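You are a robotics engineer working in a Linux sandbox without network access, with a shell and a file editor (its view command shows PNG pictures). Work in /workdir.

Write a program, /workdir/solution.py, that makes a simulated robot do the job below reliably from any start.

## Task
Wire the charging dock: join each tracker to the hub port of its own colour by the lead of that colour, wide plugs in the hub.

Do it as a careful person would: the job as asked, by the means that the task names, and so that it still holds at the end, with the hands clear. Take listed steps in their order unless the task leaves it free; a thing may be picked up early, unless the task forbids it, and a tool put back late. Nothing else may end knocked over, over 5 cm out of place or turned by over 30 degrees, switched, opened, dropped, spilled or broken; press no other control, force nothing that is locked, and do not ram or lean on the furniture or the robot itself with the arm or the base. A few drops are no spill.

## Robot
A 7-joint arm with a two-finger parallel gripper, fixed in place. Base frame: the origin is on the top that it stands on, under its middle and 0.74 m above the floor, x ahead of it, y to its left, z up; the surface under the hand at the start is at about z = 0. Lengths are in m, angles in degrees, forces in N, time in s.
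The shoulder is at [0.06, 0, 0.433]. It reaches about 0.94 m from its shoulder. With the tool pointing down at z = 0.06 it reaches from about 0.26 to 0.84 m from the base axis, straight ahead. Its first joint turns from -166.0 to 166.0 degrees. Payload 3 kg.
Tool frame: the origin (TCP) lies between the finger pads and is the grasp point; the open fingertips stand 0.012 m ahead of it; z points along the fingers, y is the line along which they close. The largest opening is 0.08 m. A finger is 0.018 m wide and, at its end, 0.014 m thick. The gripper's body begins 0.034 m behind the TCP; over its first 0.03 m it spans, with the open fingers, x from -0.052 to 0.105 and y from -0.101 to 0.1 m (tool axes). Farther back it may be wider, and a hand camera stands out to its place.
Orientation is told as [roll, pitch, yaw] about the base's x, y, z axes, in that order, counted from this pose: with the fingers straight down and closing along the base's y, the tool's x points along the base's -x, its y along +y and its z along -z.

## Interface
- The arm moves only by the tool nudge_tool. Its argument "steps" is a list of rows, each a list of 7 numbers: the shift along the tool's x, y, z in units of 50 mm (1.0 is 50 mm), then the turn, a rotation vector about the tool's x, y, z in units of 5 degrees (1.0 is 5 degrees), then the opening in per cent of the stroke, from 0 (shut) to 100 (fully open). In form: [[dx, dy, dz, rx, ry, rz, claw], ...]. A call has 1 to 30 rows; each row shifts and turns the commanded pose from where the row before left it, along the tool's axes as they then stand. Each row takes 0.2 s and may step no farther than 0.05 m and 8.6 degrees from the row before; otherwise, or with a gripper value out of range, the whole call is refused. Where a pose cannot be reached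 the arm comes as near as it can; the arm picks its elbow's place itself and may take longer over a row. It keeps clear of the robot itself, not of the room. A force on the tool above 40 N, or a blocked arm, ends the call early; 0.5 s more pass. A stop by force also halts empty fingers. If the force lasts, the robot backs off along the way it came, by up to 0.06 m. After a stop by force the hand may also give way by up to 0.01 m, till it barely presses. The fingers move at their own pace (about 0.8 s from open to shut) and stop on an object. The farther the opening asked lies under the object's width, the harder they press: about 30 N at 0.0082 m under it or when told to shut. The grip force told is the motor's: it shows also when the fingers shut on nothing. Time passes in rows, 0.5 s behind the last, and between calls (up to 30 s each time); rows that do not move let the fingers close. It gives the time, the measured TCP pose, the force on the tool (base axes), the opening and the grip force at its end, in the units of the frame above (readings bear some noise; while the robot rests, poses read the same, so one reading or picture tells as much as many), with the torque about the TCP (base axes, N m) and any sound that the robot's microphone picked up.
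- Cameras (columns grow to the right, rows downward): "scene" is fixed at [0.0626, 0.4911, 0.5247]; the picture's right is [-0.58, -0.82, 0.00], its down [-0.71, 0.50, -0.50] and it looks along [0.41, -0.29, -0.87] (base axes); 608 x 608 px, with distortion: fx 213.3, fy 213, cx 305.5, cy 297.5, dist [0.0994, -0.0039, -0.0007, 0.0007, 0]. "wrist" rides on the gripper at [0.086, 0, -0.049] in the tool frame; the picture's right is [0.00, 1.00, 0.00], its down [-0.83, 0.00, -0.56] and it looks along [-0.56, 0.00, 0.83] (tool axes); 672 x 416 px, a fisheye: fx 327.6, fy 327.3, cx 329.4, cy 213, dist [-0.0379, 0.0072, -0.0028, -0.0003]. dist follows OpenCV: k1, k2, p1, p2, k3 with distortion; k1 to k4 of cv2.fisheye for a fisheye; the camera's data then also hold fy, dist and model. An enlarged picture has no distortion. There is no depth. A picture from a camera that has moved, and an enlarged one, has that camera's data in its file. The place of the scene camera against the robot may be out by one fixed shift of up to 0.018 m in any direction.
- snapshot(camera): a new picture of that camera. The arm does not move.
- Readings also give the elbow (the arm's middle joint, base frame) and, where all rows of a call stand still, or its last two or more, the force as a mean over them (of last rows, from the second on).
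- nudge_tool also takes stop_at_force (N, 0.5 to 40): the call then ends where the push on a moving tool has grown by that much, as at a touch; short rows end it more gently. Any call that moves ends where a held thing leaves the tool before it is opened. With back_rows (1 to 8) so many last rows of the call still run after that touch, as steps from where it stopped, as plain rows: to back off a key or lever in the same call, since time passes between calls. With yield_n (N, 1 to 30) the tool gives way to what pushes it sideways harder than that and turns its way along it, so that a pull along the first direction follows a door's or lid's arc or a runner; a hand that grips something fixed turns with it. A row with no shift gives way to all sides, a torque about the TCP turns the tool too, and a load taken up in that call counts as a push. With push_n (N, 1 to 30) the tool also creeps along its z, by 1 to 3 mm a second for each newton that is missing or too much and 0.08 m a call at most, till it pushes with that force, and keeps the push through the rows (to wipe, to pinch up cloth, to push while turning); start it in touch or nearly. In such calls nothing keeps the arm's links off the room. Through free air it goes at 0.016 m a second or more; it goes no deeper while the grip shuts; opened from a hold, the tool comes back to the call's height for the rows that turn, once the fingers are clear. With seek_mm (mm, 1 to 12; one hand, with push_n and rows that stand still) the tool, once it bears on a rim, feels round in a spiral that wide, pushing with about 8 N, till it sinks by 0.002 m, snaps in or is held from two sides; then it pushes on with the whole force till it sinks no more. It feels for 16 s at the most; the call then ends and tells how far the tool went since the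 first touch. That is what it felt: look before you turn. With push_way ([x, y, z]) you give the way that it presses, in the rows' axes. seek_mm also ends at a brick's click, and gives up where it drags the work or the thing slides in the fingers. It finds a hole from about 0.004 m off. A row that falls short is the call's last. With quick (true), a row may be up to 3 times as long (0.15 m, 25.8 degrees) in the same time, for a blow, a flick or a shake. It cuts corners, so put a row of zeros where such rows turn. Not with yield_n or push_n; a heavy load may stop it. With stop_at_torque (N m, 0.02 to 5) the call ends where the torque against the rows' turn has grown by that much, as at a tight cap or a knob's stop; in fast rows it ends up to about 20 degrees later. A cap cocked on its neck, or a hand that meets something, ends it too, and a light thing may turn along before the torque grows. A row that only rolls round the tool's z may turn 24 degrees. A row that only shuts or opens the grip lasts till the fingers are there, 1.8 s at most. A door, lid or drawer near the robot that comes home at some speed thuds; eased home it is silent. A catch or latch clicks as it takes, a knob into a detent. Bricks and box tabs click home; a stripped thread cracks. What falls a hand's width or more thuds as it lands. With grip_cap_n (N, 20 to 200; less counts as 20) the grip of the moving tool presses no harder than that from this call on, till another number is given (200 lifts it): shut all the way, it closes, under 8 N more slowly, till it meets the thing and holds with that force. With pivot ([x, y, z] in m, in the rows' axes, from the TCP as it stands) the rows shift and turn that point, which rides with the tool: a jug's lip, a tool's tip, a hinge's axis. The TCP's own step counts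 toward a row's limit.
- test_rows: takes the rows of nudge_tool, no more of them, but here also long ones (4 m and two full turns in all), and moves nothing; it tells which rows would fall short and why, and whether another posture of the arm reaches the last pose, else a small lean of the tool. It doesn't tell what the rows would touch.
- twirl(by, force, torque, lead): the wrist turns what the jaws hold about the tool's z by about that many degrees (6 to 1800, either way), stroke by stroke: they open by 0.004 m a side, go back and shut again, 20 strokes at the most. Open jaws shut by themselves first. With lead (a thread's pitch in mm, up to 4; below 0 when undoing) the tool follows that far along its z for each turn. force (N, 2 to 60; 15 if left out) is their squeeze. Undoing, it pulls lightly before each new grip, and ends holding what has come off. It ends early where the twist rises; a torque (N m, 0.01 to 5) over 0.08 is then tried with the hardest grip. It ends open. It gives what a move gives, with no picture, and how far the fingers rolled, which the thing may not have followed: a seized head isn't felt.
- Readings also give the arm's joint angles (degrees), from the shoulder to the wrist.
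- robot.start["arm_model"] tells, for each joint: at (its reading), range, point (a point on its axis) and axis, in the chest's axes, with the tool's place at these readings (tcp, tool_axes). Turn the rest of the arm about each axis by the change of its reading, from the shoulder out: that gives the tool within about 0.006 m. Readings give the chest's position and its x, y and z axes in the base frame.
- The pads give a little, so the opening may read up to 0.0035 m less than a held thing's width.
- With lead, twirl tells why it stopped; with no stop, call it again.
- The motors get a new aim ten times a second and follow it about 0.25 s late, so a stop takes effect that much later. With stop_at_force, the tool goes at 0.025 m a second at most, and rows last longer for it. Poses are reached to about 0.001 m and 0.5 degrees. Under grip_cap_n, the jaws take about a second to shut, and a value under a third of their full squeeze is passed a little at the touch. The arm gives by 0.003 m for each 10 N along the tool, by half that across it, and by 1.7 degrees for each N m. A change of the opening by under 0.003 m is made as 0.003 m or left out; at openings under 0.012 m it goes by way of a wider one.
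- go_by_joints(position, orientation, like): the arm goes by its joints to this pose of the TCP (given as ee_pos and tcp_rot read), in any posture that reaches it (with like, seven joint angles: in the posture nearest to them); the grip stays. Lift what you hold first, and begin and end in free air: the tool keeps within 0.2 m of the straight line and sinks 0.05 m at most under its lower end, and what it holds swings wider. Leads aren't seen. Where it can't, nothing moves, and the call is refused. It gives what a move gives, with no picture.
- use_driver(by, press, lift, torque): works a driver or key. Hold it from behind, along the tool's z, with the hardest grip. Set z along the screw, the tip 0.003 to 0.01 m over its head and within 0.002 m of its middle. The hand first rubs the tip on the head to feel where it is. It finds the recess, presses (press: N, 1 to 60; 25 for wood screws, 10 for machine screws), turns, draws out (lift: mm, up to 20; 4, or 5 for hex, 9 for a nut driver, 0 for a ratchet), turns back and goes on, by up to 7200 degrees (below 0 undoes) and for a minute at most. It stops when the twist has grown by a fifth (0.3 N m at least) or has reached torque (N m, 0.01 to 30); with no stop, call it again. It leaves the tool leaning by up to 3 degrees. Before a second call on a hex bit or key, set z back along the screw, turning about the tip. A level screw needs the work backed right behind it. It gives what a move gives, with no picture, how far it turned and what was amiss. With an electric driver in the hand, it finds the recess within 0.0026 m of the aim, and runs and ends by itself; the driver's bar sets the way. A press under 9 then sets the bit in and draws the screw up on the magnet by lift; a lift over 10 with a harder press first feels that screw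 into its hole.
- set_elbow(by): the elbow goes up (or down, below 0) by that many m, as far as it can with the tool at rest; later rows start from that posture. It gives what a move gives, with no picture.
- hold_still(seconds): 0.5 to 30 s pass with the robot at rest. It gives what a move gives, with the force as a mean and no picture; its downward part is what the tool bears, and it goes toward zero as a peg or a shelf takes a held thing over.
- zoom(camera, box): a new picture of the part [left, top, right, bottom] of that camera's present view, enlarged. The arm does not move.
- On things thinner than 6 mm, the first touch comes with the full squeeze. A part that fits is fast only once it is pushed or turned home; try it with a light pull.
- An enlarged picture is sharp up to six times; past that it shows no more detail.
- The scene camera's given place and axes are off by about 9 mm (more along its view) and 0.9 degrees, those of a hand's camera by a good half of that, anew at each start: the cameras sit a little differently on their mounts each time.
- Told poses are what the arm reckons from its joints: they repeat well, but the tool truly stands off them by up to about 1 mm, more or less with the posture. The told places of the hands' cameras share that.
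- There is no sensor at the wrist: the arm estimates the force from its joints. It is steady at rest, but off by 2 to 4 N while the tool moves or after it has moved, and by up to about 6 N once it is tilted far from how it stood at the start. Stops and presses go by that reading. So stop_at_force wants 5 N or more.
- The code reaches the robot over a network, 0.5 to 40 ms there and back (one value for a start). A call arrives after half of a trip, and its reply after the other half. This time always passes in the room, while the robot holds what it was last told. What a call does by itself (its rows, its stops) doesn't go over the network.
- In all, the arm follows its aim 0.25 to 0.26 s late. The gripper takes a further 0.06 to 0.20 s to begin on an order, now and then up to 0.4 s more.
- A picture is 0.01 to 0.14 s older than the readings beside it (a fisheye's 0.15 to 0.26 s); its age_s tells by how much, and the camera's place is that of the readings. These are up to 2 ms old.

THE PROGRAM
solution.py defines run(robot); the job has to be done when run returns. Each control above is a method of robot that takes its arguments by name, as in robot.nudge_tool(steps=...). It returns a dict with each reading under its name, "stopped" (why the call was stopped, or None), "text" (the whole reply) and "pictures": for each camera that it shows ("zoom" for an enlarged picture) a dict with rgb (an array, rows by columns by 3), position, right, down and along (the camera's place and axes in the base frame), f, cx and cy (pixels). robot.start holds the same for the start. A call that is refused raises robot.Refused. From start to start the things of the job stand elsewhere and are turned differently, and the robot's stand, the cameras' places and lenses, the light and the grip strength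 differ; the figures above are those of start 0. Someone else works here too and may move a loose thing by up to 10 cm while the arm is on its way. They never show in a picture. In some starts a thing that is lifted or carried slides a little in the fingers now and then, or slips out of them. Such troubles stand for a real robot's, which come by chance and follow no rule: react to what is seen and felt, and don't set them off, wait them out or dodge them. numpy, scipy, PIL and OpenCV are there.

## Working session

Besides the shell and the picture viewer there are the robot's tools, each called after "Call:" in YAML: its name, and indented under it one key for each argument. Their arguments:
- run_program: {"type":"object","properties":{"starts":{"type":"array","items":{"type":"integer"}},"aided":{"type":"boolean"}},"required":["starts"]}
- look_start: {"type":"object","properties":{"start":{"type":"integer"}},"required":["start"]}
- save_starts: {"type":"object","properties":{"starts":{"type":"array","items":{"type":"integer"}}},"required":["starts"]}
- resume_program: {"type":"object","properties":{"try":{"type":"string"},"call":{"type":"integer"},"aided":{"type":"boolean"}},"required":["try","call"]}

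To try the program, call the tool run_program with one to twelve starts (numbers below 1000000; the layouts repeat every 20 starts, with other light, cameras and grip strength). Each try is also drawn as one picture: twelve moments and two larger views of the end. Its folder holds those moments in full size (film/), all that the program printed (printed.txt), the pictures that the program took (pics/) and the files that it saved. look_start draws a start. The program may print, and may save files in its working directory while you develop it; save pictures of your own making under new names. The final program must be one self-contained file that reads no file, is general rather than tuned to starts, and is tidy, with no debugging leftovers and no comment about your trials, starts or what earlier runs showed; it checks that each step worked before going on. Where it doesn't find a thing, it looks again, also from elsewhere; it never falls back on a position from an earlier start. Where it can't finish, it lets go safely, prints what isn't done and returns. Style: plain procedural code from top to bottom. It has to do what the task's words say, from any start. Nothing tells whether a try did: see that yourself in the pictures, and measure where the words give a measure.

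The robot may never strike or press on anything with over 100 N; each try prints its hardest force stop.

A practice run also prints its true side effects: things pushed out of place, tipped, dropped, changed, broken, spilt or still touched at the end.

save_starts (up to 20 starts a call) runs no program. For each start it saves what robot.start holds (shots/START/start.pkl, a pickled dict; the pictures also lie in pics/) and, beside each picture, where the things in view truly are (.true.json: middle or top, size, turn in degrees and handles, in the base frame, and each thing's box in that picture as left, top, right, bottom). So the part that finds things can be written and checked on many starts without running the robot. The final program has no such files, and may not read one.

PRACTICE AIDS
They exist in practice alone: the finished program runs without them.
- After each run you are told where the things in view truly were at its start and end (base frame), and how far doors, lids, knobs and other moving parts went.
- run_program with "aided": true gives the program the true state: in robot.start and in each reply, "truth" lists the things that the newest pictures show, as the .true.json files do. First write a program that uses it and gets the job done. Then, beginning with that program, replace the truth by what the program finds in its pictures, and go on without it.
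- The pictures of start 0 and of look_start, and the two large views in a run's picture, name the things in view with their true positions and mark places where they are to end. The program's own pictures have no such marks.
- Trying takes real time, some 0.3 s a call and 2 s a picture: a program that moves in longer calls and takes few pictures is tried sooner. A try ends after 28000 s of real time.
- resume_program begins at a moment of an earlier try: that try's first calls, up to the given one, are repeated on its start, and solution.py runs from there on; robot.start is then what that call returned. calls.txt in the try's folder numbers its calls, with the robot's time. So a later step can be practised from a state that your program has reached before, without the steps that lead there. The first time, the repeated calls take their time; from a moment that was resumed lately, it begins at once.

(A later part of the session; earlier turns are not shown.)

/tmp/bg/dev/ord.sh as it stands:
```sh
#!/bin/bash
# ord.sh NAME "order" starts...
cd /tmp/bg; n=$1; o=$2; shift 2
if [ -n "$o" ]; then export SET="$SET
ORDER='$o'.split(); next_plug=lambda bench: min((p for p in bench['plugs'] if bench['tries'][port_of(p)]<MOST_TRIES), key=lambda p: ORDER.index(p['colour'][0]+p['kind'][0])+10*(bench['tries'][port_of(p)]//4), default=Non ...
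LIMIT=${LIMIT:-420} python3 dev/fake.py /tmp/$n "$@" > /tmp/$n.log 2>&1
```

```bash
cd /workdir; ls; wc -l src/*.py; cat dev/mk.sh; cat dev/ord.sh; ps aux | grep python | head
```

```text
MUJOCO_LOG.TXT
__pycache__
dev
pics
runs
shots
solution.py
src
start0
  152 src/a_base.py
  112 src/b_arm.py
  214 src/c_dock.py
  203 src/d_plugs.py
  215 src/e_bench.py
  209 src/f_grip.py
  397 src/g_run.py
 1502 total
#!/bin/bash
cd /workdir; cat src/[a-z]_*.py "$@" dev/harness.py > solution.py; python3 -m py_compile solution.py && wc -l solution.py
#!/bin/bash
# ord.sh NAME "order" starts...
cd /workdir; n=$1; o=$2; shift 2
if [ -n "$o" ]; then export SET="$SET
ORDER='$o'.split(); next_plug=lambda bench: min((p for p in bench['plugs'] if bench['tries'][port_of(p)]<MOST_TRIES), key=lambda p: ORDER.index(p['colour'][0]+p['kind'][0])+10*(bench['tries'][port_of(p)]//4), default=None)"; fi
LIMIT=${LIMIT:-420} python3 dev/fake.py /tmp/$n "$@" > /tmp/$n.log 2>&1
agent     7840  0.0  0.0   4320  2612 ?        S    20:16   0:00 grep python
```

```bash
cd /workdir; cat src/a_base.py src/b_arm.py
```

```text
"""Wire the charging dock: each lead joins the hub port and the tracker of its colour."""
import functools
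import itertools

import cv2
import numpy as np
from scipy import ndimage
from scipy.optimize import least_squares, linear_sum_assignment
from scipy.spatial.transform import Rotation

UP = np.array([0.0, 0.0, 1.0])
COLOURS = ("red", "yellow", "green", "blue", "white")
HUES = {"red": 3.0, "yellow": 52.0, "green": 125.0, "blue": 217.0}

# The dock's build, in its own frame: x along it, y out of the ports' face, z up from the bench.
HUB_PITCH = 0.029
HUB_TOP = 0.0562
LABEL_WIDTH = 0.0222
TOP_LABEL_Y = (-0.0019, -0.0226)
FRONT_LABEL_Z = (0.0448, 0.0532)
PORT_Z = 0.034
RIMS = {"wide": (0.0139, 0.0063), "narrow": (0.0097, 0.0043)}
FIRST_TRACKER, TRACKER_PITCH = 0.118, 0.072

# The plugs' build: the body's width and thickness, the tip's lead on the body's middle, and where that middle rests.
BODY = {"wide": (0.0158, 0.009), "narrow": (0.0118, 0.009), "on edge": (0.009, 0.013)}
TIP = {"wide": 0.0225, "narrow": 0.020}
SHOULDER = -0.013
COLLAR_HOLD = SHOULDER - 0.0106
COLLAR_END = -0.0225
LYING_Z = 0.0045
SEATED_Y = 0.0147
CORD_LENGTH, CORD_STEP = 0.34, 0.004
CORD_ROOT_Y, TAUT = 0.04, 0.348

# Once the dock is measured, all places are told in its frame. WAY leads into the ports.
WAY = np.array([0.0, -1.0, 0.0])
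WAY_YAW = -np.pi / 2
NOSE_UP = np.cross(WAY, UP)
CARRY_Z = 0.09
MAP_CORNER, MAP_CELL, MAP_SHAPE = np.array([-0.42, 0.0]), 0.001, (300, 840)

# How much it matters to catch a bit of a loose cord, of a plug, or of a cord that is plugged in.
LOOSE, THICK, TIED = 0.24, 0.48, 0.6
MOST_TRIES, MOST_RESEATS, MOST_STEPS = 20, 9, 160

# The robot's build: the corner of the plate that it stands on, and its hand in the tool frame.
PLATE_CORNER = np.array([0.156, 0.221, 0.101])
FINGERTIP = 0.012
CAMERA_AT = np.array([0.0855, 0.0, -0.0495])
TOOL_DOWN = np.diag([-1.0, 1.0, -1.0])


def unit(v):
    return v / (np.linalg.norm(v, axis=-1, keepdims=True) + 1e-12)


def spin(rotvec):
    return Rotation.from_rotvec(rotvec).as_matrix()


def heading(angle):
    return np.array([np.cos(angle), np.sin(angle), 0.0])


def angle_between(a, b):
    return np.degrees(np.linalg.norm(Rotation.from_matrix(a.T @ b).as_rotvec()))


# ---------------------------------------------------------------- cameras

def make_view(picture, mount=None):
    """A picture with its camera; mount holds the shift, turn and focal error found by calibration."""
    view = dict(picture)
    view["told_axes"] = Rotation.from_matrix(np.array([picture[k] for k in ("right", "down", "along")]).T).as_matrix()
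    return mounted(view, np.zeros(7) if mount is None else mount)


def mounted(view, mount):
    told = view["told_axes"]
    return dict(view, axes=told @ spin(mount[3:6]), centre=view["position"] + told @ mount[:3],
                focal=view["f"] * (1 + mount[6]))


def lens_radius(view, tangent):
    """Distance from the picture's middle, in focal lengths, of a ray that has this tangent."""
    k = view.get("dist")
    if k is None:
        return tangent
    if view["model"] == "fisheye":
        a = np.arctan(tangent)
        return a * np.polyval([k[3], k[2], k[1], k[0], 1.0], a * a)
    return tangent * np.polyval([k[1], k[0], 1.0], tangent * tangent)


def project(view, points):
    q = (points - view["centre"]) @ view["axes"]
    xy = q[..., :2] / np.maximum(q[..., 2:], 1e-3)
    if view.get("dist") is not None:
        r = np.linalg.norm(xy, axis=-1, keepdims=True) + 1e-9
        xy = xy * lens_radius(view, r) / r
    return xy * view["focal"] + [view["cx"], view["cy"]]


def rays(view, pixels):
    xy = (np.asarray(pixels, float) - [view["cx"], view["cy"]]) / view["focal"]
    if view.get("dist") is not None:
        tangents = np.tan(np.linspace(0, 1.3 if view["model"] == "fisheye" else 1.15, 400))
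        r = np.linalg.norm(xy, axis=-1, keepdims=True) + 1e-9
        xy = xy * np.interp(r, lens_radius(view, tangents), tangents) / r
    return np.concatenate([xy, np.ones_like(xy[..., :1])], -1) @ view["axes"].T


def on_level(view, pixels, z):
    d = rays(view, pixels)
    return view["centre"] + d * (z - view["centre"][2]) / np.minimum(d[..., 2:], -1e-3)


def in_picture(view, pixels, margin=4):
    rows, columns = view["rgb"].shape[:2]
    return (pixels.min(-1) > margin) & (pixels[..., 0] < columns - margin) & (pixels[..., 1] < rows - margin)


def sample(image, pixels):
    """The picture's values at pixels of any shape (..., 2)."""
    flat = pixels.reshape(-1, 2).astype(np.float32)
    padded = np.resize(flat, (len(flat) // 1024 + 1, 1024, 2))
    values = cv2.remap(image, padded[..., 0], padded[..., 1], cv2.INTER_LINEAR, borderMode=cv2.BORDER_REPLICATE)
    return values.reshape(-1, *image.shape[2:])[:len(flat)].reshape(pixels.shape[:-1] + image.shape[2:])


def balanced(rgb):
    """The picture without its colour cast, as floats. What was burnt out stays white."""
    image = rgb.astype(np.float32)
    some = image[::6, ::6].reshape(-1, 3)
    top = some.max(1)
    grey = some[(top > 50) & (top < 250) & (some.min(1) > 0.65 * top)]
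    if len(grey) > 50:
        cast = np.median(grey / grey.mean(1, keepdims=True), axis=0)
        image = np.minimum(image * (cast.max() / cast), 255)
    return image


def hue_and_strength(image):
    """The hue and saturation of a balanced picture. Yellow pales where red and green are both burnt out, so there it counts double."""
    hue, strength, value = cv2.split(cv2.cvtColor(image, cv2.COLOR_RGB2HSV))
    burnt = np.clip((image[..., :2].min(-1) - 240) / 12, 0, 1)
    return hue, np.maximum(strength, np.minimum(strength * (1 + burnt), 0.45)) * np.clip(value / 40, 0, 1)


def near_hue(hue, colour):
    return np.abs((hue - HUES[colour] + 180) % 360 - 180) < 24


# ---------------------------------------------------------------- the arm

def tool_axes(way, tilt, roll=0.0):
    """Fingers leaning by tilt degrees from straight down toward the level direction way, camera ahead, rolled about way."""
    t = np.radians(tilt)
    x, z = way * np.cos(t) + UP * np.sin(t), way * np.sin(t) - UP * np.cos(t)
    return spin(way * np.radians(roll)) @ np.array([x, np.cross(z, x), z]).T


def tcp_of(tip, axes):
    """The TCP's place with the fingertips' middle at tip."""
    return tip - FINGERTIP * axes[:, 2]


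def note(arm, reply):
    """Keep the readings of a reply, in the frame that the arm works in."""
    arm["reply"] = reply
    arm["pos"] = (np.array(reply["ee_pos"], float) - arm["origin"]) @ arm["frame"]
    arm["axes"] = arm["frame"].T @ Rotation.from_euler("xyz", reply["tcp_rot"], degrees=True).as_matrix() @ TOOL_DOWN
    arm["width"] = reply["gripper_width"]
    arm["popped"] |= "pop" in str(reply.get("heard", ""))
    if reply["stopped"] or "aim" not in arm:
        arm["aim"], arm["aim_axes"] = arm["pos"], arm["axes"]
    return reply


def work_from(arm, origin, frame):
    """Leave the base frame for one with this origin and these axes."""
    arm["aim"], arm["aim_axes"] = (arm["aim"] - origin) @ frame, frame.T @ arm["aim_axes"]
    arm["origin"], arm["frame"] = origin, frame
    note(arm, arm["reply"])


def leg(pos=None, axes=None, opening=None, step=0.045, rows=1):
    """One stretch of a move; what is left out stays as it is."""
    return pos, axes, opening, step, rows


def rows_of(arm, legs, most_turn):
    """The rows that run these legs, and the commanded pose and opening after each."""
    rows, aims = [], []
    pos, axes, opening = arm["aim"], arm["aim_axes"], arm["opening"]
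    for to, to_axes, to_opening, step, least in legs:
        to, to_axes = pos if to is None else to, axes if to_axes is None else to_axes
        opening = opening if to_opening is None else to_opening
        turn = Rotation.from_matrix(axes.T @ to_axes).as_rotvec()
        count = int(np.ceil(max(least, np.linalg.norm(to - pos) / step, np.degrees(np.linalg.norm(turn)) / most_turn)))
        shift = (to - pos) / count
        for _ in range(count):
            rows.append(np.r_[axes.T @ shift / 0.05, np.degrees(turn) / count / 5, opening / 0.0008].tolist())
            pos, axes = pos + shift, axes @ spin(turn / count)
            aims.append((pos, axes, opening))
    return rows, aims


def in_reach(arm, *poses):
    """Whether the arm could pass through these poses in turn."""
    rows, _ = rows_of(arm, [leg(pos, axes, step=1.0) for pos, axes in poses], 60)
    text = arm["robot"].test_rows(steps=rows)["text"]
    return "every row is in reach" in text


def move(arm, *legs, **options):
    """Run the legs, in as few calls as may be. False where the arm was stopped."""
    rows, aims = rows_of(arm, legs, 8.3)
    arm["heard"] = ""
    for first in range(0, len(rows), 30):
        arm["aim"], arm["aim_axes"], arm["opening"] = aims[min(first + 30, len(rows)) - 1]
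        reply = note(arm, arm["robot"].nudge_tool(steps=rows[first:first + 30], **options))
        arm["heard"] += str(reply.get("heard", ""))
        if reply["stopped"]:
            return False
    return True


def fly(arm, *legs):
    """A move that ends in free air, where the measured pose has to agree with the commanded one."""
    done = move(arm, *legs)
    arrived = np.linalg.norm(arm["pos"] - arm["aim"]) < 0.004 and angle_between(arm["axes"], arm["aim_axes"]) < 2.5
    share = 0.6 if arrived else 1.0
    arm["aim"] = arm["aim"] + share * (arm["pos"] - arm["aim"])
    arm["aim_axes"] = arm["aim_axes"] @ spin(share * Rotation.from_matrix(arm["aim_axes"].T @ arm["axes"]).as_rotvec())
    return done and arrived


def above(pos, z=CARRY_Z):
    return np.array([pos[0], pos[1], z])


def rise(arm):
    """The legs, if any, that bring the hand straight up to where it may travel."""
    return [leg(above(arm["aim"]), step=0.025)] if arm["aim"][2] < CARRY_Z - 0.01 else []


def look(arm, size=None, middle=(330, 208)):
    """A picture from the hand: the whole of it, or a square of that size enlarged."""
    if size is None:
        picture = arm["robot"].snapshot(camera="wrist")["pictures"]["wrist"]
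    else:
        left, top = int(np.clip(middle[0] - size / 2, 0, 672 - size)), int(np.clip(middle[1] - size / 2, 0, 416 - size))
        picture = arm["robot"].zoom(camera="wrist", box=[left, top, left + size, top + size])["pictures"]["zoom"]
    view = make_view(picture, arm["mount"])
    return dict(view, centre=(view["centre"] - arm["origin"]) @ arm["frame"], axes=arm["frame"].T @ view["axes"],
                tool=arm["pos"], tool_axes=arm["axes"])


def camera_to(arm, place, way, tilt):
    """Bring the hand's camera to that place and let the arm come to rest."""
    axes = tool_axes(way, tilt)
    return fly(arm, *rise(arm), leg(place - axes @ CAMERA_AT, axes), leg())
```

```bash
cd /workdir; cat src/c_dock.py src/d_plugs.py
```

```text
# ---------------------------------------------------------------- the dock

def colour_patches(view):
    """Compact coloured patches, as if they lay level with the hub's top: (colour, middle, area)."""
    hue, strength = hue_and_strength(balanced(view["rgb"]))
    patches = []
    for colour in HUES:
        mask = near_hue(hue, colour) & (strength > 0.25) & (view["rgb"].max(2) > 50)
        for outline in cv2.findContours(mask.astype(np.uint8), cv2.RETR_EXTERNAL, cv2.CHAIN_APPROX_SIMPLE)[0]:
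            if cv2.contourArea(outline) < 12:
                continue
            flat = (on_level(view, outline[:, 0], HUB_TOP)[:, :2] * 1000).astype(np.float32)
            middle, sides, _ = cv2.minAreaRect(flat)
            area = cv2.contourArea(flat)
            if 13 < min(sides) and max(sides) < 52 and area > 0.6 * sides[0] * sides[1]:
                patches.append((colour, np.r_[np.array(middle) / 1000, HUB_TOP], area / 1e6))
    return patches


def find_hub(view):
    """The row of five labels on the hub's top: its middle, its direction and the colours along it."""
    patches = colour_patches(view)
    labels = [p for p in patches if 0.00022 < p[2] < 0.0008]
    best = None
    for row in itertools.product(*[[p for p in labels if p[0] == colour] for colour in HUES]):
        points = np.array([p[1] for p in row])
        if np.ptp(points, axis=0).max() > 5 * HUB_PITCH:
            continue
        along = np.linalg.svd(points - points.mean(0))[2][0]
        slots = np.round((points @ along - (points @ along).min()) / HUB_PITCH).astype(int)
        if len(set(slots)) < 4 or slots.max() > 4:
            continue
        first = (points - np.outer(slots * HUB_PITCH, along)).mean(0)
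        misfit = np.abs(points - first - np.outer(slots * HUB_PITCH, along)).max()
        free = [s for s in range(slots.max() - 4, 5) if s not in slots]
        shades = [sample(view["rgb"], project(view, first + along * s * HUB_PITCH)).min() for s in free]
        slots = np.r_[slots, free[int(np.argmax(shades))]]
        if misfit < 0.006 and (best is None or misfit < best[0]):
            best = (misfit, first + along * slots.mean() * HUB_PITCH, along, [COLOURS[i] for i in np.argsort(slots)])
    if best is None:
        return None
    _, middle, along, order = best
    # The trackers' discs stand behind the line of the labels, which tells the front from the back.
    out = np.cross(UP, along)
    behind = [(place - middle) @ out for _, place, area in patches
              if area > 0.0009 and 0.09 < abs((place - middle) @ along) < 0.3 and 0.006 < abs((place - middle) @ out) < 0.035]
    if not behind:
        return None
    if np.median(behind) > 0:
        along, order = -along, order[::-1]
    return {"middle": middle, "yaw": np.arctan2(along[1], along[0]), "order": order}


def hub_again(view, hub):
    """The hub's place anew, from three or more labels that agree on how far it stands from the known place. None without them."""
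    labels = [((hub["order"].index(colour) - 2) * HUB_PITCH, place) for colour, place, area in colour_patches(view) if area < 0.0009]
    middles = [place - x * heading(hub["yaw"]) for x, place in labels]
    groups = [[label for label, other in zip(labels, middles) if np.linalg.norm(other - middle) < 0.008]
              for middle in middles if np.linalg.norm(middle - hub["middle"]) < 0.05]
    group = max(groups, key=len, default=[])
    if len({x for x, _ in group}) < 3:
        return None
    along, middle = np.polyfit([x for x, _ in group], [place for _, place in group], 1)
    return dict(hub, middle=middle, yaw=np.arctan2(along[1], along[0]))


def dock_points(pose, local):
    """Points of the dock's frame in the base frame; pose is the hub's front foot and the dock's yaw."""
    return np.asarray(local) @ spin(UP * pose[3]).T + pose[:3]


def rim_corners(x, kind):
    w, h = np.array(RIMS[kind]) / 2
    return [[x - w, 0, PORT_Z - h], [x + w, 0, PORT_Z - h], [x + w, 0, PORT_Z + h], [x - w, 0, PORT_Z + h]]


def hub_outlines():
    """The rectangles printed on the hub, as (corners, is a thin line, lies on the top)."""
    outlines = []
    for x in np.arange(-2, 3) * HUB_PITCH:
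        a, b = x - LABEL_WIDTH / 2, x + LABEL_WIDTH / 2
        (y0, y1), (z0, z1) = TOP_LABEL_Y, FRONT_LABEL_Z
        outlines.append(([[a, y0, HUB_TOP], [b, y0, HUB_TOP], [b, y1, HUB_TOP], [a, y1, HUB_TOP]], False, True))
        outlines.append(([[a, 0, z0], [b, 0, z0], [b, 0, z1], [a, 0, z1]], False, False))
        outlines.append((rim_corners(x, "wide"), True, False))
    return outlines


def outline_marks(view, pose, outlines, reach):
    """Where the rectangles' sides show, within reach pixels: (points on the dock, pixels, normals)."""
    corners = np.array([o[0] for o in outlines])
    sides = np.roll(corners, -1, 1) - corners
    local = (corners[:, :, None] + sides[:, :, None] * np.array([[0.25], [0.5], [0.75]])).reshape(-1, 3)
    thin, on_top = (np.repeat([o[i] for o in outlines], 12) for i in (1, 2))
    pixels = project(view, dock_points(pose, local))
    along = unit(project(view, dock_points(pose, local + np.repeat(sides.reshape(-1, 3), 3, 0) * 0.01)) - pixels)
    outward = pixels - project(view, dock_points(pose, np.repeat(corners.mean(1), 12, 0)))
    normals = along[:, ::-1] * [1, -1]
    half = (outward * normals).sum(1)
    normals *= np.sign(half)[:, None]
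    steps = np.arange(-reach - 1, reach + 1.1, 0.25)
    probes = pixels[:, None, None] + normals[:, None, None] * steps[:, None, None] \
        + along[:, None, None] * np.arange(-2, 3)[:, None]
    shade = sample(cv2.GaussianBlur(view["rgb"].max(2).astype(np.float32), (0, 0), 0.8), probes).mean(2)
    score = np.where(thin[:, None], 4 * shade[:, 4:-4] - 2 * (shade[:, 8:] + shade[:, :-8]), shade[:, :-8] - shade[:, 8:])
    steps, peak = steps[4:-4], score.argmax(1)
    weights = np.maximum(score - 0.6 * score.max(1)[:, None], 0) * (np.abs(steps - steps[peak][:, None]) < 2)
    found = pixels + normals * ((weights * steps).sum(1) / (weights.sum(1) + 1e-9))[:, None]
    facing = unit(view["centre"] - dock_points(pose, local)) @ heading(pose[3] + np.pi / 2)
    good = (score.max(1) > 8) & (peak > 0) & (peak < len(steps) - 1) & in_picture(view, pixels, 8) \
        & (on_top | (facing > 0.4)) & (np.abs(half) > 2)
    return local[good], found[good], normals[good]


def fit_mount(views, marks, mount, pose):
    """The camera's mount and the dock's pose that agree best with the marks of all views."""
    def misfit(x):
        parts = [((project(mounted(view, x[:7]), dock_points(x[7:], local)) - found) * normals).sum(1)
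                 for view, (local, found, normals) in zip(views, marks)]
        return np.concatenate(parts + [x[:7] / 0.01])
    fit = least_squares(misfit, np.r_[mount, pose], loss="soft_l1", f_scale=0.5, x_scale=0.001, max_nfev=25)
    return fit.x[:7], fit.x[7:], np.median(np.abs(fit.fun))


def rim_offset(view, pose, x, kind):
    """How well a port's rim shows near its place on the face, and how far it stands off that place."""
    grid = np.stack(np.meshgrid(np.arange(-60, 61), np.arange(-45, 46)), -1) * 0.0002
    local = np.stack([x + grid[..., 0], 0 * grid[..., 0], PORT_Z + grid[..., 1]], -1)
    pixels = project(view, dock_points(pose, local))
    if not in_picture(view, pixels).all():
        return 0.0, np.zeros(3)
    face = sample(view["rgb"].min(2).astype(np.float32), pixels)
    w, h = np.array(RIMS[kind]) / 2
    edge = np.maximum(np.abs(grid[..., 0]) - w, np.abs(grid[..., 1]) - h)[15:-15, 15:-15]
    score = cv2.matchTemplate(face - cv2.GaussianBlur(face, (0, 0), 8),
                              np.exp(-(edge / 0.0005) ** 2).astype(np.float32), cv2.TM_CCOEFF_NORMED)
    row, column = ndimage.center_of_mass(np.maximum(score - 0.8 * score.max(), 0) + 1e-9)
    return float(score.max()), np.array([column - 15, 0, row - 15]) * 0.0002


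def disc_colours(view, pose, x):
    """How much the disc of the tracker at x looks like each colour, by its front part, which the plate never hides."""
    front = np.array([[x + a, b, HUB_TOP] for a in np.linspace(-0.006, 0.006, 9) for b in np.linspace(-0.016, -0.012, 5)])
    shade = sample(balanced(view["rgb"]), project(view, dock_points(pose, front))).mean(0)
    hue, strength = (layer[0, 0] for layer in hue_and_strength(shade[None, None]))
    return [min(strength, 0.4) * (2 * np.cos(np.radians(hue - own)) - 1) for own in HUES.values()] + [0.2 - min(strength, 0.4)]


def search_hub(arm, afresh):
    """The hub as the first pictures show it, else, or when asked afresh, from places round the robot."""
    for camera in () if afresh else ("wrist", "scene"):
        hub = find_hub(make_view(arm["robot"].start["pictures"][camera]))
        if hub:
            return hub
    bearing = np.arctan2(arm["pos"][1], arm["pos"][0])
    for turn in (0, -0.4, 0.4, -0.8, 0.8, -1.2, 1.2):
        camera_to(arm, heading(bearing + turn) * 0.45 + UP * 0.35, heading(bearing + turn - 2.6), 34)
        hub = find_hub(look(arm)) or find_hub(look(arm, 416))
        if hub:
            return hub
    return None


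def measure_dock(arm, hub):
    """Calibrate the hand's camera on the hub, take up the dock's frame and give each port's x. None where that fails."""
    views, marks = [], []
    for turn, slant, aside in ((-0.7, 30, 0), (0, -15, 0), (0.7, 35, 0), (0, 45, -0.06), (0, 45, 0.06)):
        way = heading(hub["yaw"] - np.pi / 2 + turn)
        back = UP * np.cos(np.radians(slant)) - way * np.sin(np.radians(slant))
        camera_to(arm, hub["middle"] + heading(hub["yaw"]) * aside + 0.19 * back, way, max(14, slant + 16))
        view = look(arm, 400 if aside else 340, (330, 150))
        seen = hub_again(view, hub)
        if seen:
            hub = seen
            local = np.array([[x * HUB_PITCH, np.mean(TOP_LABEL_Y), HUB_TOP] for x in (-2, 0, 2)])
            pose = np.r_[hub["middle"] - dock_points(np.r_[0, 0, 0, hub["yaw"]], local[1]), hub["yaw"]]
            views.append(view)
            marks.append((np.repeat(local, 2, 0), np.repeat(project(view, dock_points(pose, local)), 2, 0),
                          np.tile(np.eye(2), (3, 1))))
    if len(views) < 4:
        return None
    outlines = hub_outlines()
    mount, pose, error = fit_mount(views, marks, np.zeros(7), pose)
    for reach, chosen in ((10, outlines[::3]), (7, outlines[::3]), (5, outlines[::3]), (3, outlines), (2, outlines)):
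        marks = [outline_marks(mounted(view, mount), pose, chosen, reach) for view in views]
        mount, pose, error = fit_mount(views, marks, mount, pose)
    print("calibration", np.round(mount * 1000, 2), np.round(pose * 1000, 2), round(error, 2), [len(m[0]) for m in marks])  #dbg
    way = heading(pose[3] - np.pi / 2)
    for x in (0.2, -0.2):
        camera_to(arm, dock_points(pose, [x, 0.12, 0.185]), way, 58)
        views.append(look(arm, 360, (330, 150)))
    places = [side * (FIRST_TRACKER + k * TRACKER_PITCH) for side in (-1, 1) for k in range(3)]
    scores = [rim_offset(mounted(views[-2 if x > 0 else -1], mount), pose, x, "narrow")[0] for x in places]
    print("rims", np.round(scores, 2))  #dbg
    if error > 0.7 or sorted(scores)[-5] < 0.4:
        return None
    places = [places[i] for i in np.argsort(scores)[-5:]]
    outlines += [(rim_corners(x, "narrow"), True, False) for x in places]
    for reach in (4, 3, 2):
        marks = [outline_marks(mounted(view, mount), pose, outlines, reach) for view in views]
        mount, pose, error = fit_mount(views, marks, mount, pose)
    print("calibration", np.round(mount * 1000, 2), np.round(pose * 1000, 2), round(error, 2), [len(m[0]) for m in marks])  #dbg
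    matches = np.array([disc_colours(mounted(views[-2 if x > 0 else -1], mount), pose, x) for x in places])
    trackers, colours = linear_sum_assignment(-matches)
    print("discs", places, matches.round(2).tolist())  #dbg
    if matches[trackers, colours].min() < -0.1:
        return None
    ports = {(colour, "wide"): (k - 2) * HUB_PITCH for k, colour in enumerate(hub["order"])}
    ports.update({(COLOURS[colour], "narrow"): places[tracker] for tracker, colour in zip(trackers, colours)})
    arm["mount"] = mount
    work_from(arm, pose[:3], spin(UP * pose[3]))
    return ports


# ---------------------------------------------------------------- seeing plugs

def plug_frames(poses):
    """For poses (x, y, z, yaw, pitch) of a plug's body: its axes toward the tip, to the side and up, as rows."""
    cy, sy, cp, sp = np.cos(poses[..., 3]), np.sin(poses[..., 3]), np.cos(poses[..., 4]), np.sin(poses[..., 4])
    return np.stack([np.stack(row, -1) for row in ((cp * cy, cp * sy, sp), (-sy, cy, 0 * cy), (-sp * cy, -sp * sy, cp))], -2)


@functools.lru_cache(maxsize=None)
def plug_outline(width, thickness, pinch=0.0):
    """Points on the outline of a plug's body and collar, for each side that it is seen from, and their normals.

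    Pinch is how much of the body's rear half the pads hide on either side."""
    half, top = width / 2, thickness / 2 - 0.0008
    points = np.zeros((3, 3, 32, 3))
    for ahead, aside in itertools.product((-1, 0, 1), repeat=2):
        marks = []
        for side in (-1, 1):
            level = -top if side == aside else top
            marks += [(a, side * (half - pinch * (a < 0.002)), level) for a in np.linspace(-0.011, 0.011, 7)]
            marks += [(a, side * (0.0034 + (a - SHOULDER) / 9), 0) for a in (-0.016, -0.018, -0.020)]
            marks += [(SHOULDER, side * (half - b), -top if ahead < 0 else top) for b in (0.0014, 0.0018, 0.0022)]
            marks += [(-SHOULDER, side * b * half, 0.0005 if ahead > 0 else top) for b in (0.15, 0.4, 0.6)]
        points[ahead + 1, aside + 1] = marks
    normals = [normal for side in (-1, 1) for normal in [(0, side, 0)] * 10 + [(-1, 0, 0)] * 3 + [(1, 0, 0)] * 3]
    return points, np.array(normals, float)


def plug_scores(view, evidence, outline, poses, gap, either_way=False):
    """How well the picture shows a plug at each pose, up to 1, by probes that gap inside and outside its outline."""
    frames = plug_frames(poses)
    toward = np.einsum("nij,nj->ni", frames, unit(view["centre"] - poses[:, :3]))
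    facing = (toward[:, :2] > 0.1).astype(int) - (toward[:, :2] < -0.1) + 1
    points, normals = outline[0][facing[:, 0], facing[:, 1]], outline[1]
    probes = np.concatenate([points - normals * gap, points + normals * gap], 1)
    inner, outer = np.split(sample(evidence, project(view, probes @ frames + poses[:, None, :3])), 2, 1)
    contrast = np.abs(inner - outer) if either_way else inner - outer
    return np.tanh(1.5 * np.maximum(contrast, -0.2)).mean(1) / np.tanh(1.5)


def softened(view, evidence, point, blur):
    """The part of the evidence round a point, blurred by that length, with the view that belongs to it."""
    scale = view["focal"] / ((point - view["centre"]) @ view["axes"][:, 2])
    shrink = max(1.0, blur * scale / 2)
    half = int(0.04 * scale / shrink)
    corner = project(view, point) - half * shrink
    part = cv2.warpAffine(evidence, np.c_[np.eye(2) * shrink, corner], (2 * half, 2 * half),
                          flags=cv2.INTER_LINEAR | cv2.WARP_INVERSE_MAP, borderMode=cv2.BORDER_REPLICATE)
    part_view = dict(view, focal=view["focal"] / shrink, cx=(view["cx"] - corner[0]) / shrink, cy=(view["cy"] - corner[1]) / shrink)
    return part_view, cv2.GaussianBlur(part, (0, 0), max(0.3, blur * scale / shrink))


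def level_play(x, y, yaw):
    """The likely changes of a plug's pose that keep it level, as rows."""
    return np.array([[x, 0, 0, 0, 0], [0, y, 0, 0, 0], [0, 0, 0, yaw, 0]])


def fit_plug(view, evidence, outline, first, play, gaps, stiffness=0.0, either_way=False):
    """The best pose that the rows of play lead to from the first one, by random search in a shrinking cloud: (score, pose)."""
    random = np.random.default_rng(0)
    middle, spread, pose = np.zeros(len(play)), np.eye(len(play)), first
    for gap in gaps:
        soft = softened(view, evidence, pose[:3], 0.5 * gap)
        for _ in range(2):
            shares = random.multivariate_normal(middle, spread, 50 * len(play), method="eigh")
            scores = plug_scores(*soft, outline, first + shares @ play, gap, either_way)
            best = shares[np.argsort(stiffness * (shares ** 2).sum(1) - scores)[:len(shares) // 10]]
            middle, spread = best.mean(0), 0.3 * spread + np.cov(best.T)
        pose = first + middle @ play
    return float(plug_scores(view, evidence, outline, pose[None], 0.0008, either_way)[0]), pose


def lead_evidence(view, distance):
    """For each colour a picture that is 0 on the bench and about 1 on a lead of that colour at that distance."""
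    scale = view["focal"] / distance
    image = cv2.GaussianBlur(balanced(view["rgb"]), (0, 0), 0.7)
    hue, strength = hue_and_strength(image)
    strength = np.maximum(strength - 0.08, 0)
    near = np.ones((int(0.0015 * scale) | 1,) * 2, np.uint8)
    coloured = strength / np.maximum(cv2.dilate(strength, near), 0.25)
    evidence = {name: coloured * near_hue(hue, name) for name in HUES}
    light = np.log(image.min(2) + 8)
    size = max(8, int(len(light) / scale / 0.002))
    small, taken = (cv2.resize(a, (size, size), interpolation=cv2.INTER_AREA) for a in (light, coloured))
    bench = np.maximum(cv2.morphologyEx(small + 9 * (taken > 0.1).astype(np.float32), cv2.MORPH_OPEN, np.ones((13, 13), np.uint8)),
                       cv2.medianBlur((small * 40).astype(np.uint8), 21) / np.float32(40))
    above = np.maximum(light - cv2.resize(bench, light.shape[::-1]) - 0.03, 0) * (strength < 0.1)
    evidence["white"] = above / np.maximum(cv2.dilate(above, near), 0.13)
    evidence["light"] = light / 0.2
    return evidence


def white_cords(light, coloured, scale):
    """A picture that is about 1 on thin bright lines with darker, colourless bench on both sides."""
    shrink = min(1.0, 1 / (0.0006 * scale))
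    small, taken = (cv2.resize(a, None, fx=shrink, fy=shrink, interpolation=cv2.INTER_AREA) for a in (light, coloured))
    taken = 5 * np.minimum(taken * 4, 1)
    y, x = np.mgrid[-14:15, -14:15] / (scale * shrink)
    ridge = np.zeros_like(small)
    for angle in np.arange(10) * np.pi / 10:
        along, across = x * np.cos(angle) + y * np.sin(angle), y * np.cos(angle) - x * np.sin(angle)
        strips = [np.exp(-(along / 0.003) ** 2 - ((across - offset) / 0.0006) ** 2) for offset in (0, -0.0034, 0.0034)]
        middle, left, right = (cv2.filter2D(small + sign * taken, -1, strip / strip.sum()) for strip, sign in zip(strips, (-1, 1, 1)))
        ridge = np.maximum(ridge, middle - np.maximum(left, right))
    return np.minimum(cv2.resize(ridge, light.shape[::-1]) / 0.675, 1)


def hide(view, image, corners):
    """Blank the part of a picture that a convex body with these corners covers."""
    pixels = np.clip(project(view, np.asarray(corners)), -8000, 8000).astype(np.int32)
    cv2.fillConvexPoly(image, cv2.convexHull(pixels), 0)


def box_corners(xs, ys, zs):
    return np.array(list(itertools.product(xs, ys, zs)), float)


def bench_evidence(view):
    """The evidence of a picture from above. Its layer clear is 0 where the dock or the hand hides the bench.

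    Under cords it has a layer for each colour that leaves out the bench's pale patches, and with them the white plugs."""
    evidence = lead_evidence(view, view["centre"][2])
    clear = np.ones_like(evidence["light"])
    hide(view, clear, box_corners((-0.30, 0.30), (-0.2, 0.0005), (0, HUB_TOP)))
    hide(view, clear, box_corners((-0.05, 0.011), (-0.11, 0.11), (-0.03, 0.013)) @ view["tool_axes"].T + view["tool"])
    cords = {name: evidence[name] * clear for name in HUES}
    cords["white"] = clear * white_cords(evidence["light"], np.max([evidence[name] for name in HUES], 0), view["focal"] / view["centre"][2])
    return dict(evidence, clear=clear, cords=cords)


def find_plugs(view, evidence, colour, seats):
    """The loose plugs that the evidence of one colour shows; seats are the places of this colour's seated plugs."""
    loose = evidence[colour] * evidence["clear"]
    for x in seats:
        hide(view, loose, box_corners((x - 0.009, x + 0.009), (0, 0.032), (0.030, 0.038)))
    scale = view["focal"] / view["centre"][2]
    solid = (cv2.GaussianBlur(loose, (0, 0), 0.0006 * scale) > 0.5).astype(np.uint8)
    depth = cv2.distanceTransform(solid, cv2.DIST_L2, 3) / scale
    turns, shifts = (g.ravel() for g in np.meshgrid(np.radians(np.arange(0, 360, 10)), np.arange(-3, 4) * 0.003))
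    thinner = 0.0004 + 1.2 / scale if colour == "white" else -0.0004
    found = []
    for _ in range(10 if colour == "white" else 4):
        row, column = np.unravel_index(depth.argmax(), depth.shape)
        if depth[row, column] < 0.0034:
            break
        cv2.circle(depth, (int(column), int(row)), int(0.016 * scale), 0, -1)
        point = on_level(view, [column, row], 0.007)
        poses = np.c_[point[:2] + shifts[:, None] * np.c_[np.cos(turns), np.sin(turns)], 0 * turns + LYING_Z, turns, 0 * turns]
        soft = softened(view, loose, point, 0.001)
        fits = {}
        for shape, (width, thickness) in BODY.items():
            outline = plug_outline(round(width - thinner, 4), thickness)
            scores = plug_scores(*soft, outline, poses, 0.002)
            fits[shape] = (0.0, None)
            if scores.max() > 0.4:
                fits[shape] = fit_plug(view, loose, outline, poses[scores.argmax()], level_play(0.0015, 0.0015, 0.08), (0.0012, 0.0006))
        shape = max(fits, key=lambda name: fits[name][0])
        if fits[shape][0] > 0.4:
            found.append({"colour": colour, "score": fits[shape][0], "pose": fits[shape][1], "on edge": shape == "on edge",
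                          "wideness": fits["wide"][0] - fits["narrow"][0]})
    return found


def hanging(places):
    """The places, each at the height at which a cord from a seated plug would pass it."""
    return np.concatenate([places[..., :2], np.interp(places[..., 1:2], (0.045, 0.09, 0.16), (PORT_Z, 0.025, 0.005))], -1)


def lying(places):
    return np.concatenate([places[..., :2], np.full_like(places[..., :1], 0.004)], -1)


def cord_layer(view, evidence, colour, without):
    """The evidence of one colour's cord, blanked along these places."""
    layer = evidence["cords"][colour].copy()
    for place in without:
        hide(view, layer, place + box_corners((-0.0035, 0.0035), (-0.0035, 0.0035), (0,)))
    return layer


def follow_cord(view, evidence, colour, pose, level, length, without=()):
    """Trace the cord of a plug at this pose, up to a long gap: its places, its directions, and where it is seen."""
    soft = cv2.GaussianBlur(cord_layer(view, evidence, colour, without), (0, 0), 0.001 * view["focal"] / view["centre"][2])
    rear = pose[:3] + COLLAR_END * heading(pose[3])
    start = on_level(view, project(view, rear), level(rear)[2])
    bends = np.linspace(-0.24, 0.24, 7)
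    paths, scores = np.array([[[start[0], start[1], pose[3] + np.pi, 1.0]]]), np.zeros(1)
    for _ in range(int(length / CORD_STEP)):
        angles = (paths[:, -1, 2:3] + bends).ravel()
        places = np.repeat(paths[:, -1, :2], len(bends), 0) + CORD_STEP * np.c_[np.cos(angles), np.sin(angles)]
        pixels = project(view, level(places))
        in_view = in_picture(view, pixels) & (sample(evidence["clear"], pixels) > 0.5)
        seen = sample(soft, pixels) * in_view
        totals = (scores[:, None] - 3 * bends ** 2).ravel() + np.where(in_view, np.minimum(seen, 0.8), 0.4 * (places[:, 1] > 0.01))
        order = np.argsort(-totals)
        unlike = np.unique(np.round(np.c_[places / 0.0015, angles / 0.08])[order], axis=0, return_index=True)[1]
        kept = order[np.sort(unlike)[:400]]
        paths, scores = np.concatenate([paths[kept // len(bends)], np.c_[places, angles, seen][kept, None]], 1), totals[kept]
    shown = np.flatnonzero(paths[0, :, 3] > 0.45)
    path = paths[0, :shown[np.argmax(np.diff(shown, append=np.inf) > 10)] + 1]
    return level(path[:, :2]), path[:, 2], path[:, 3] > 0.45
```

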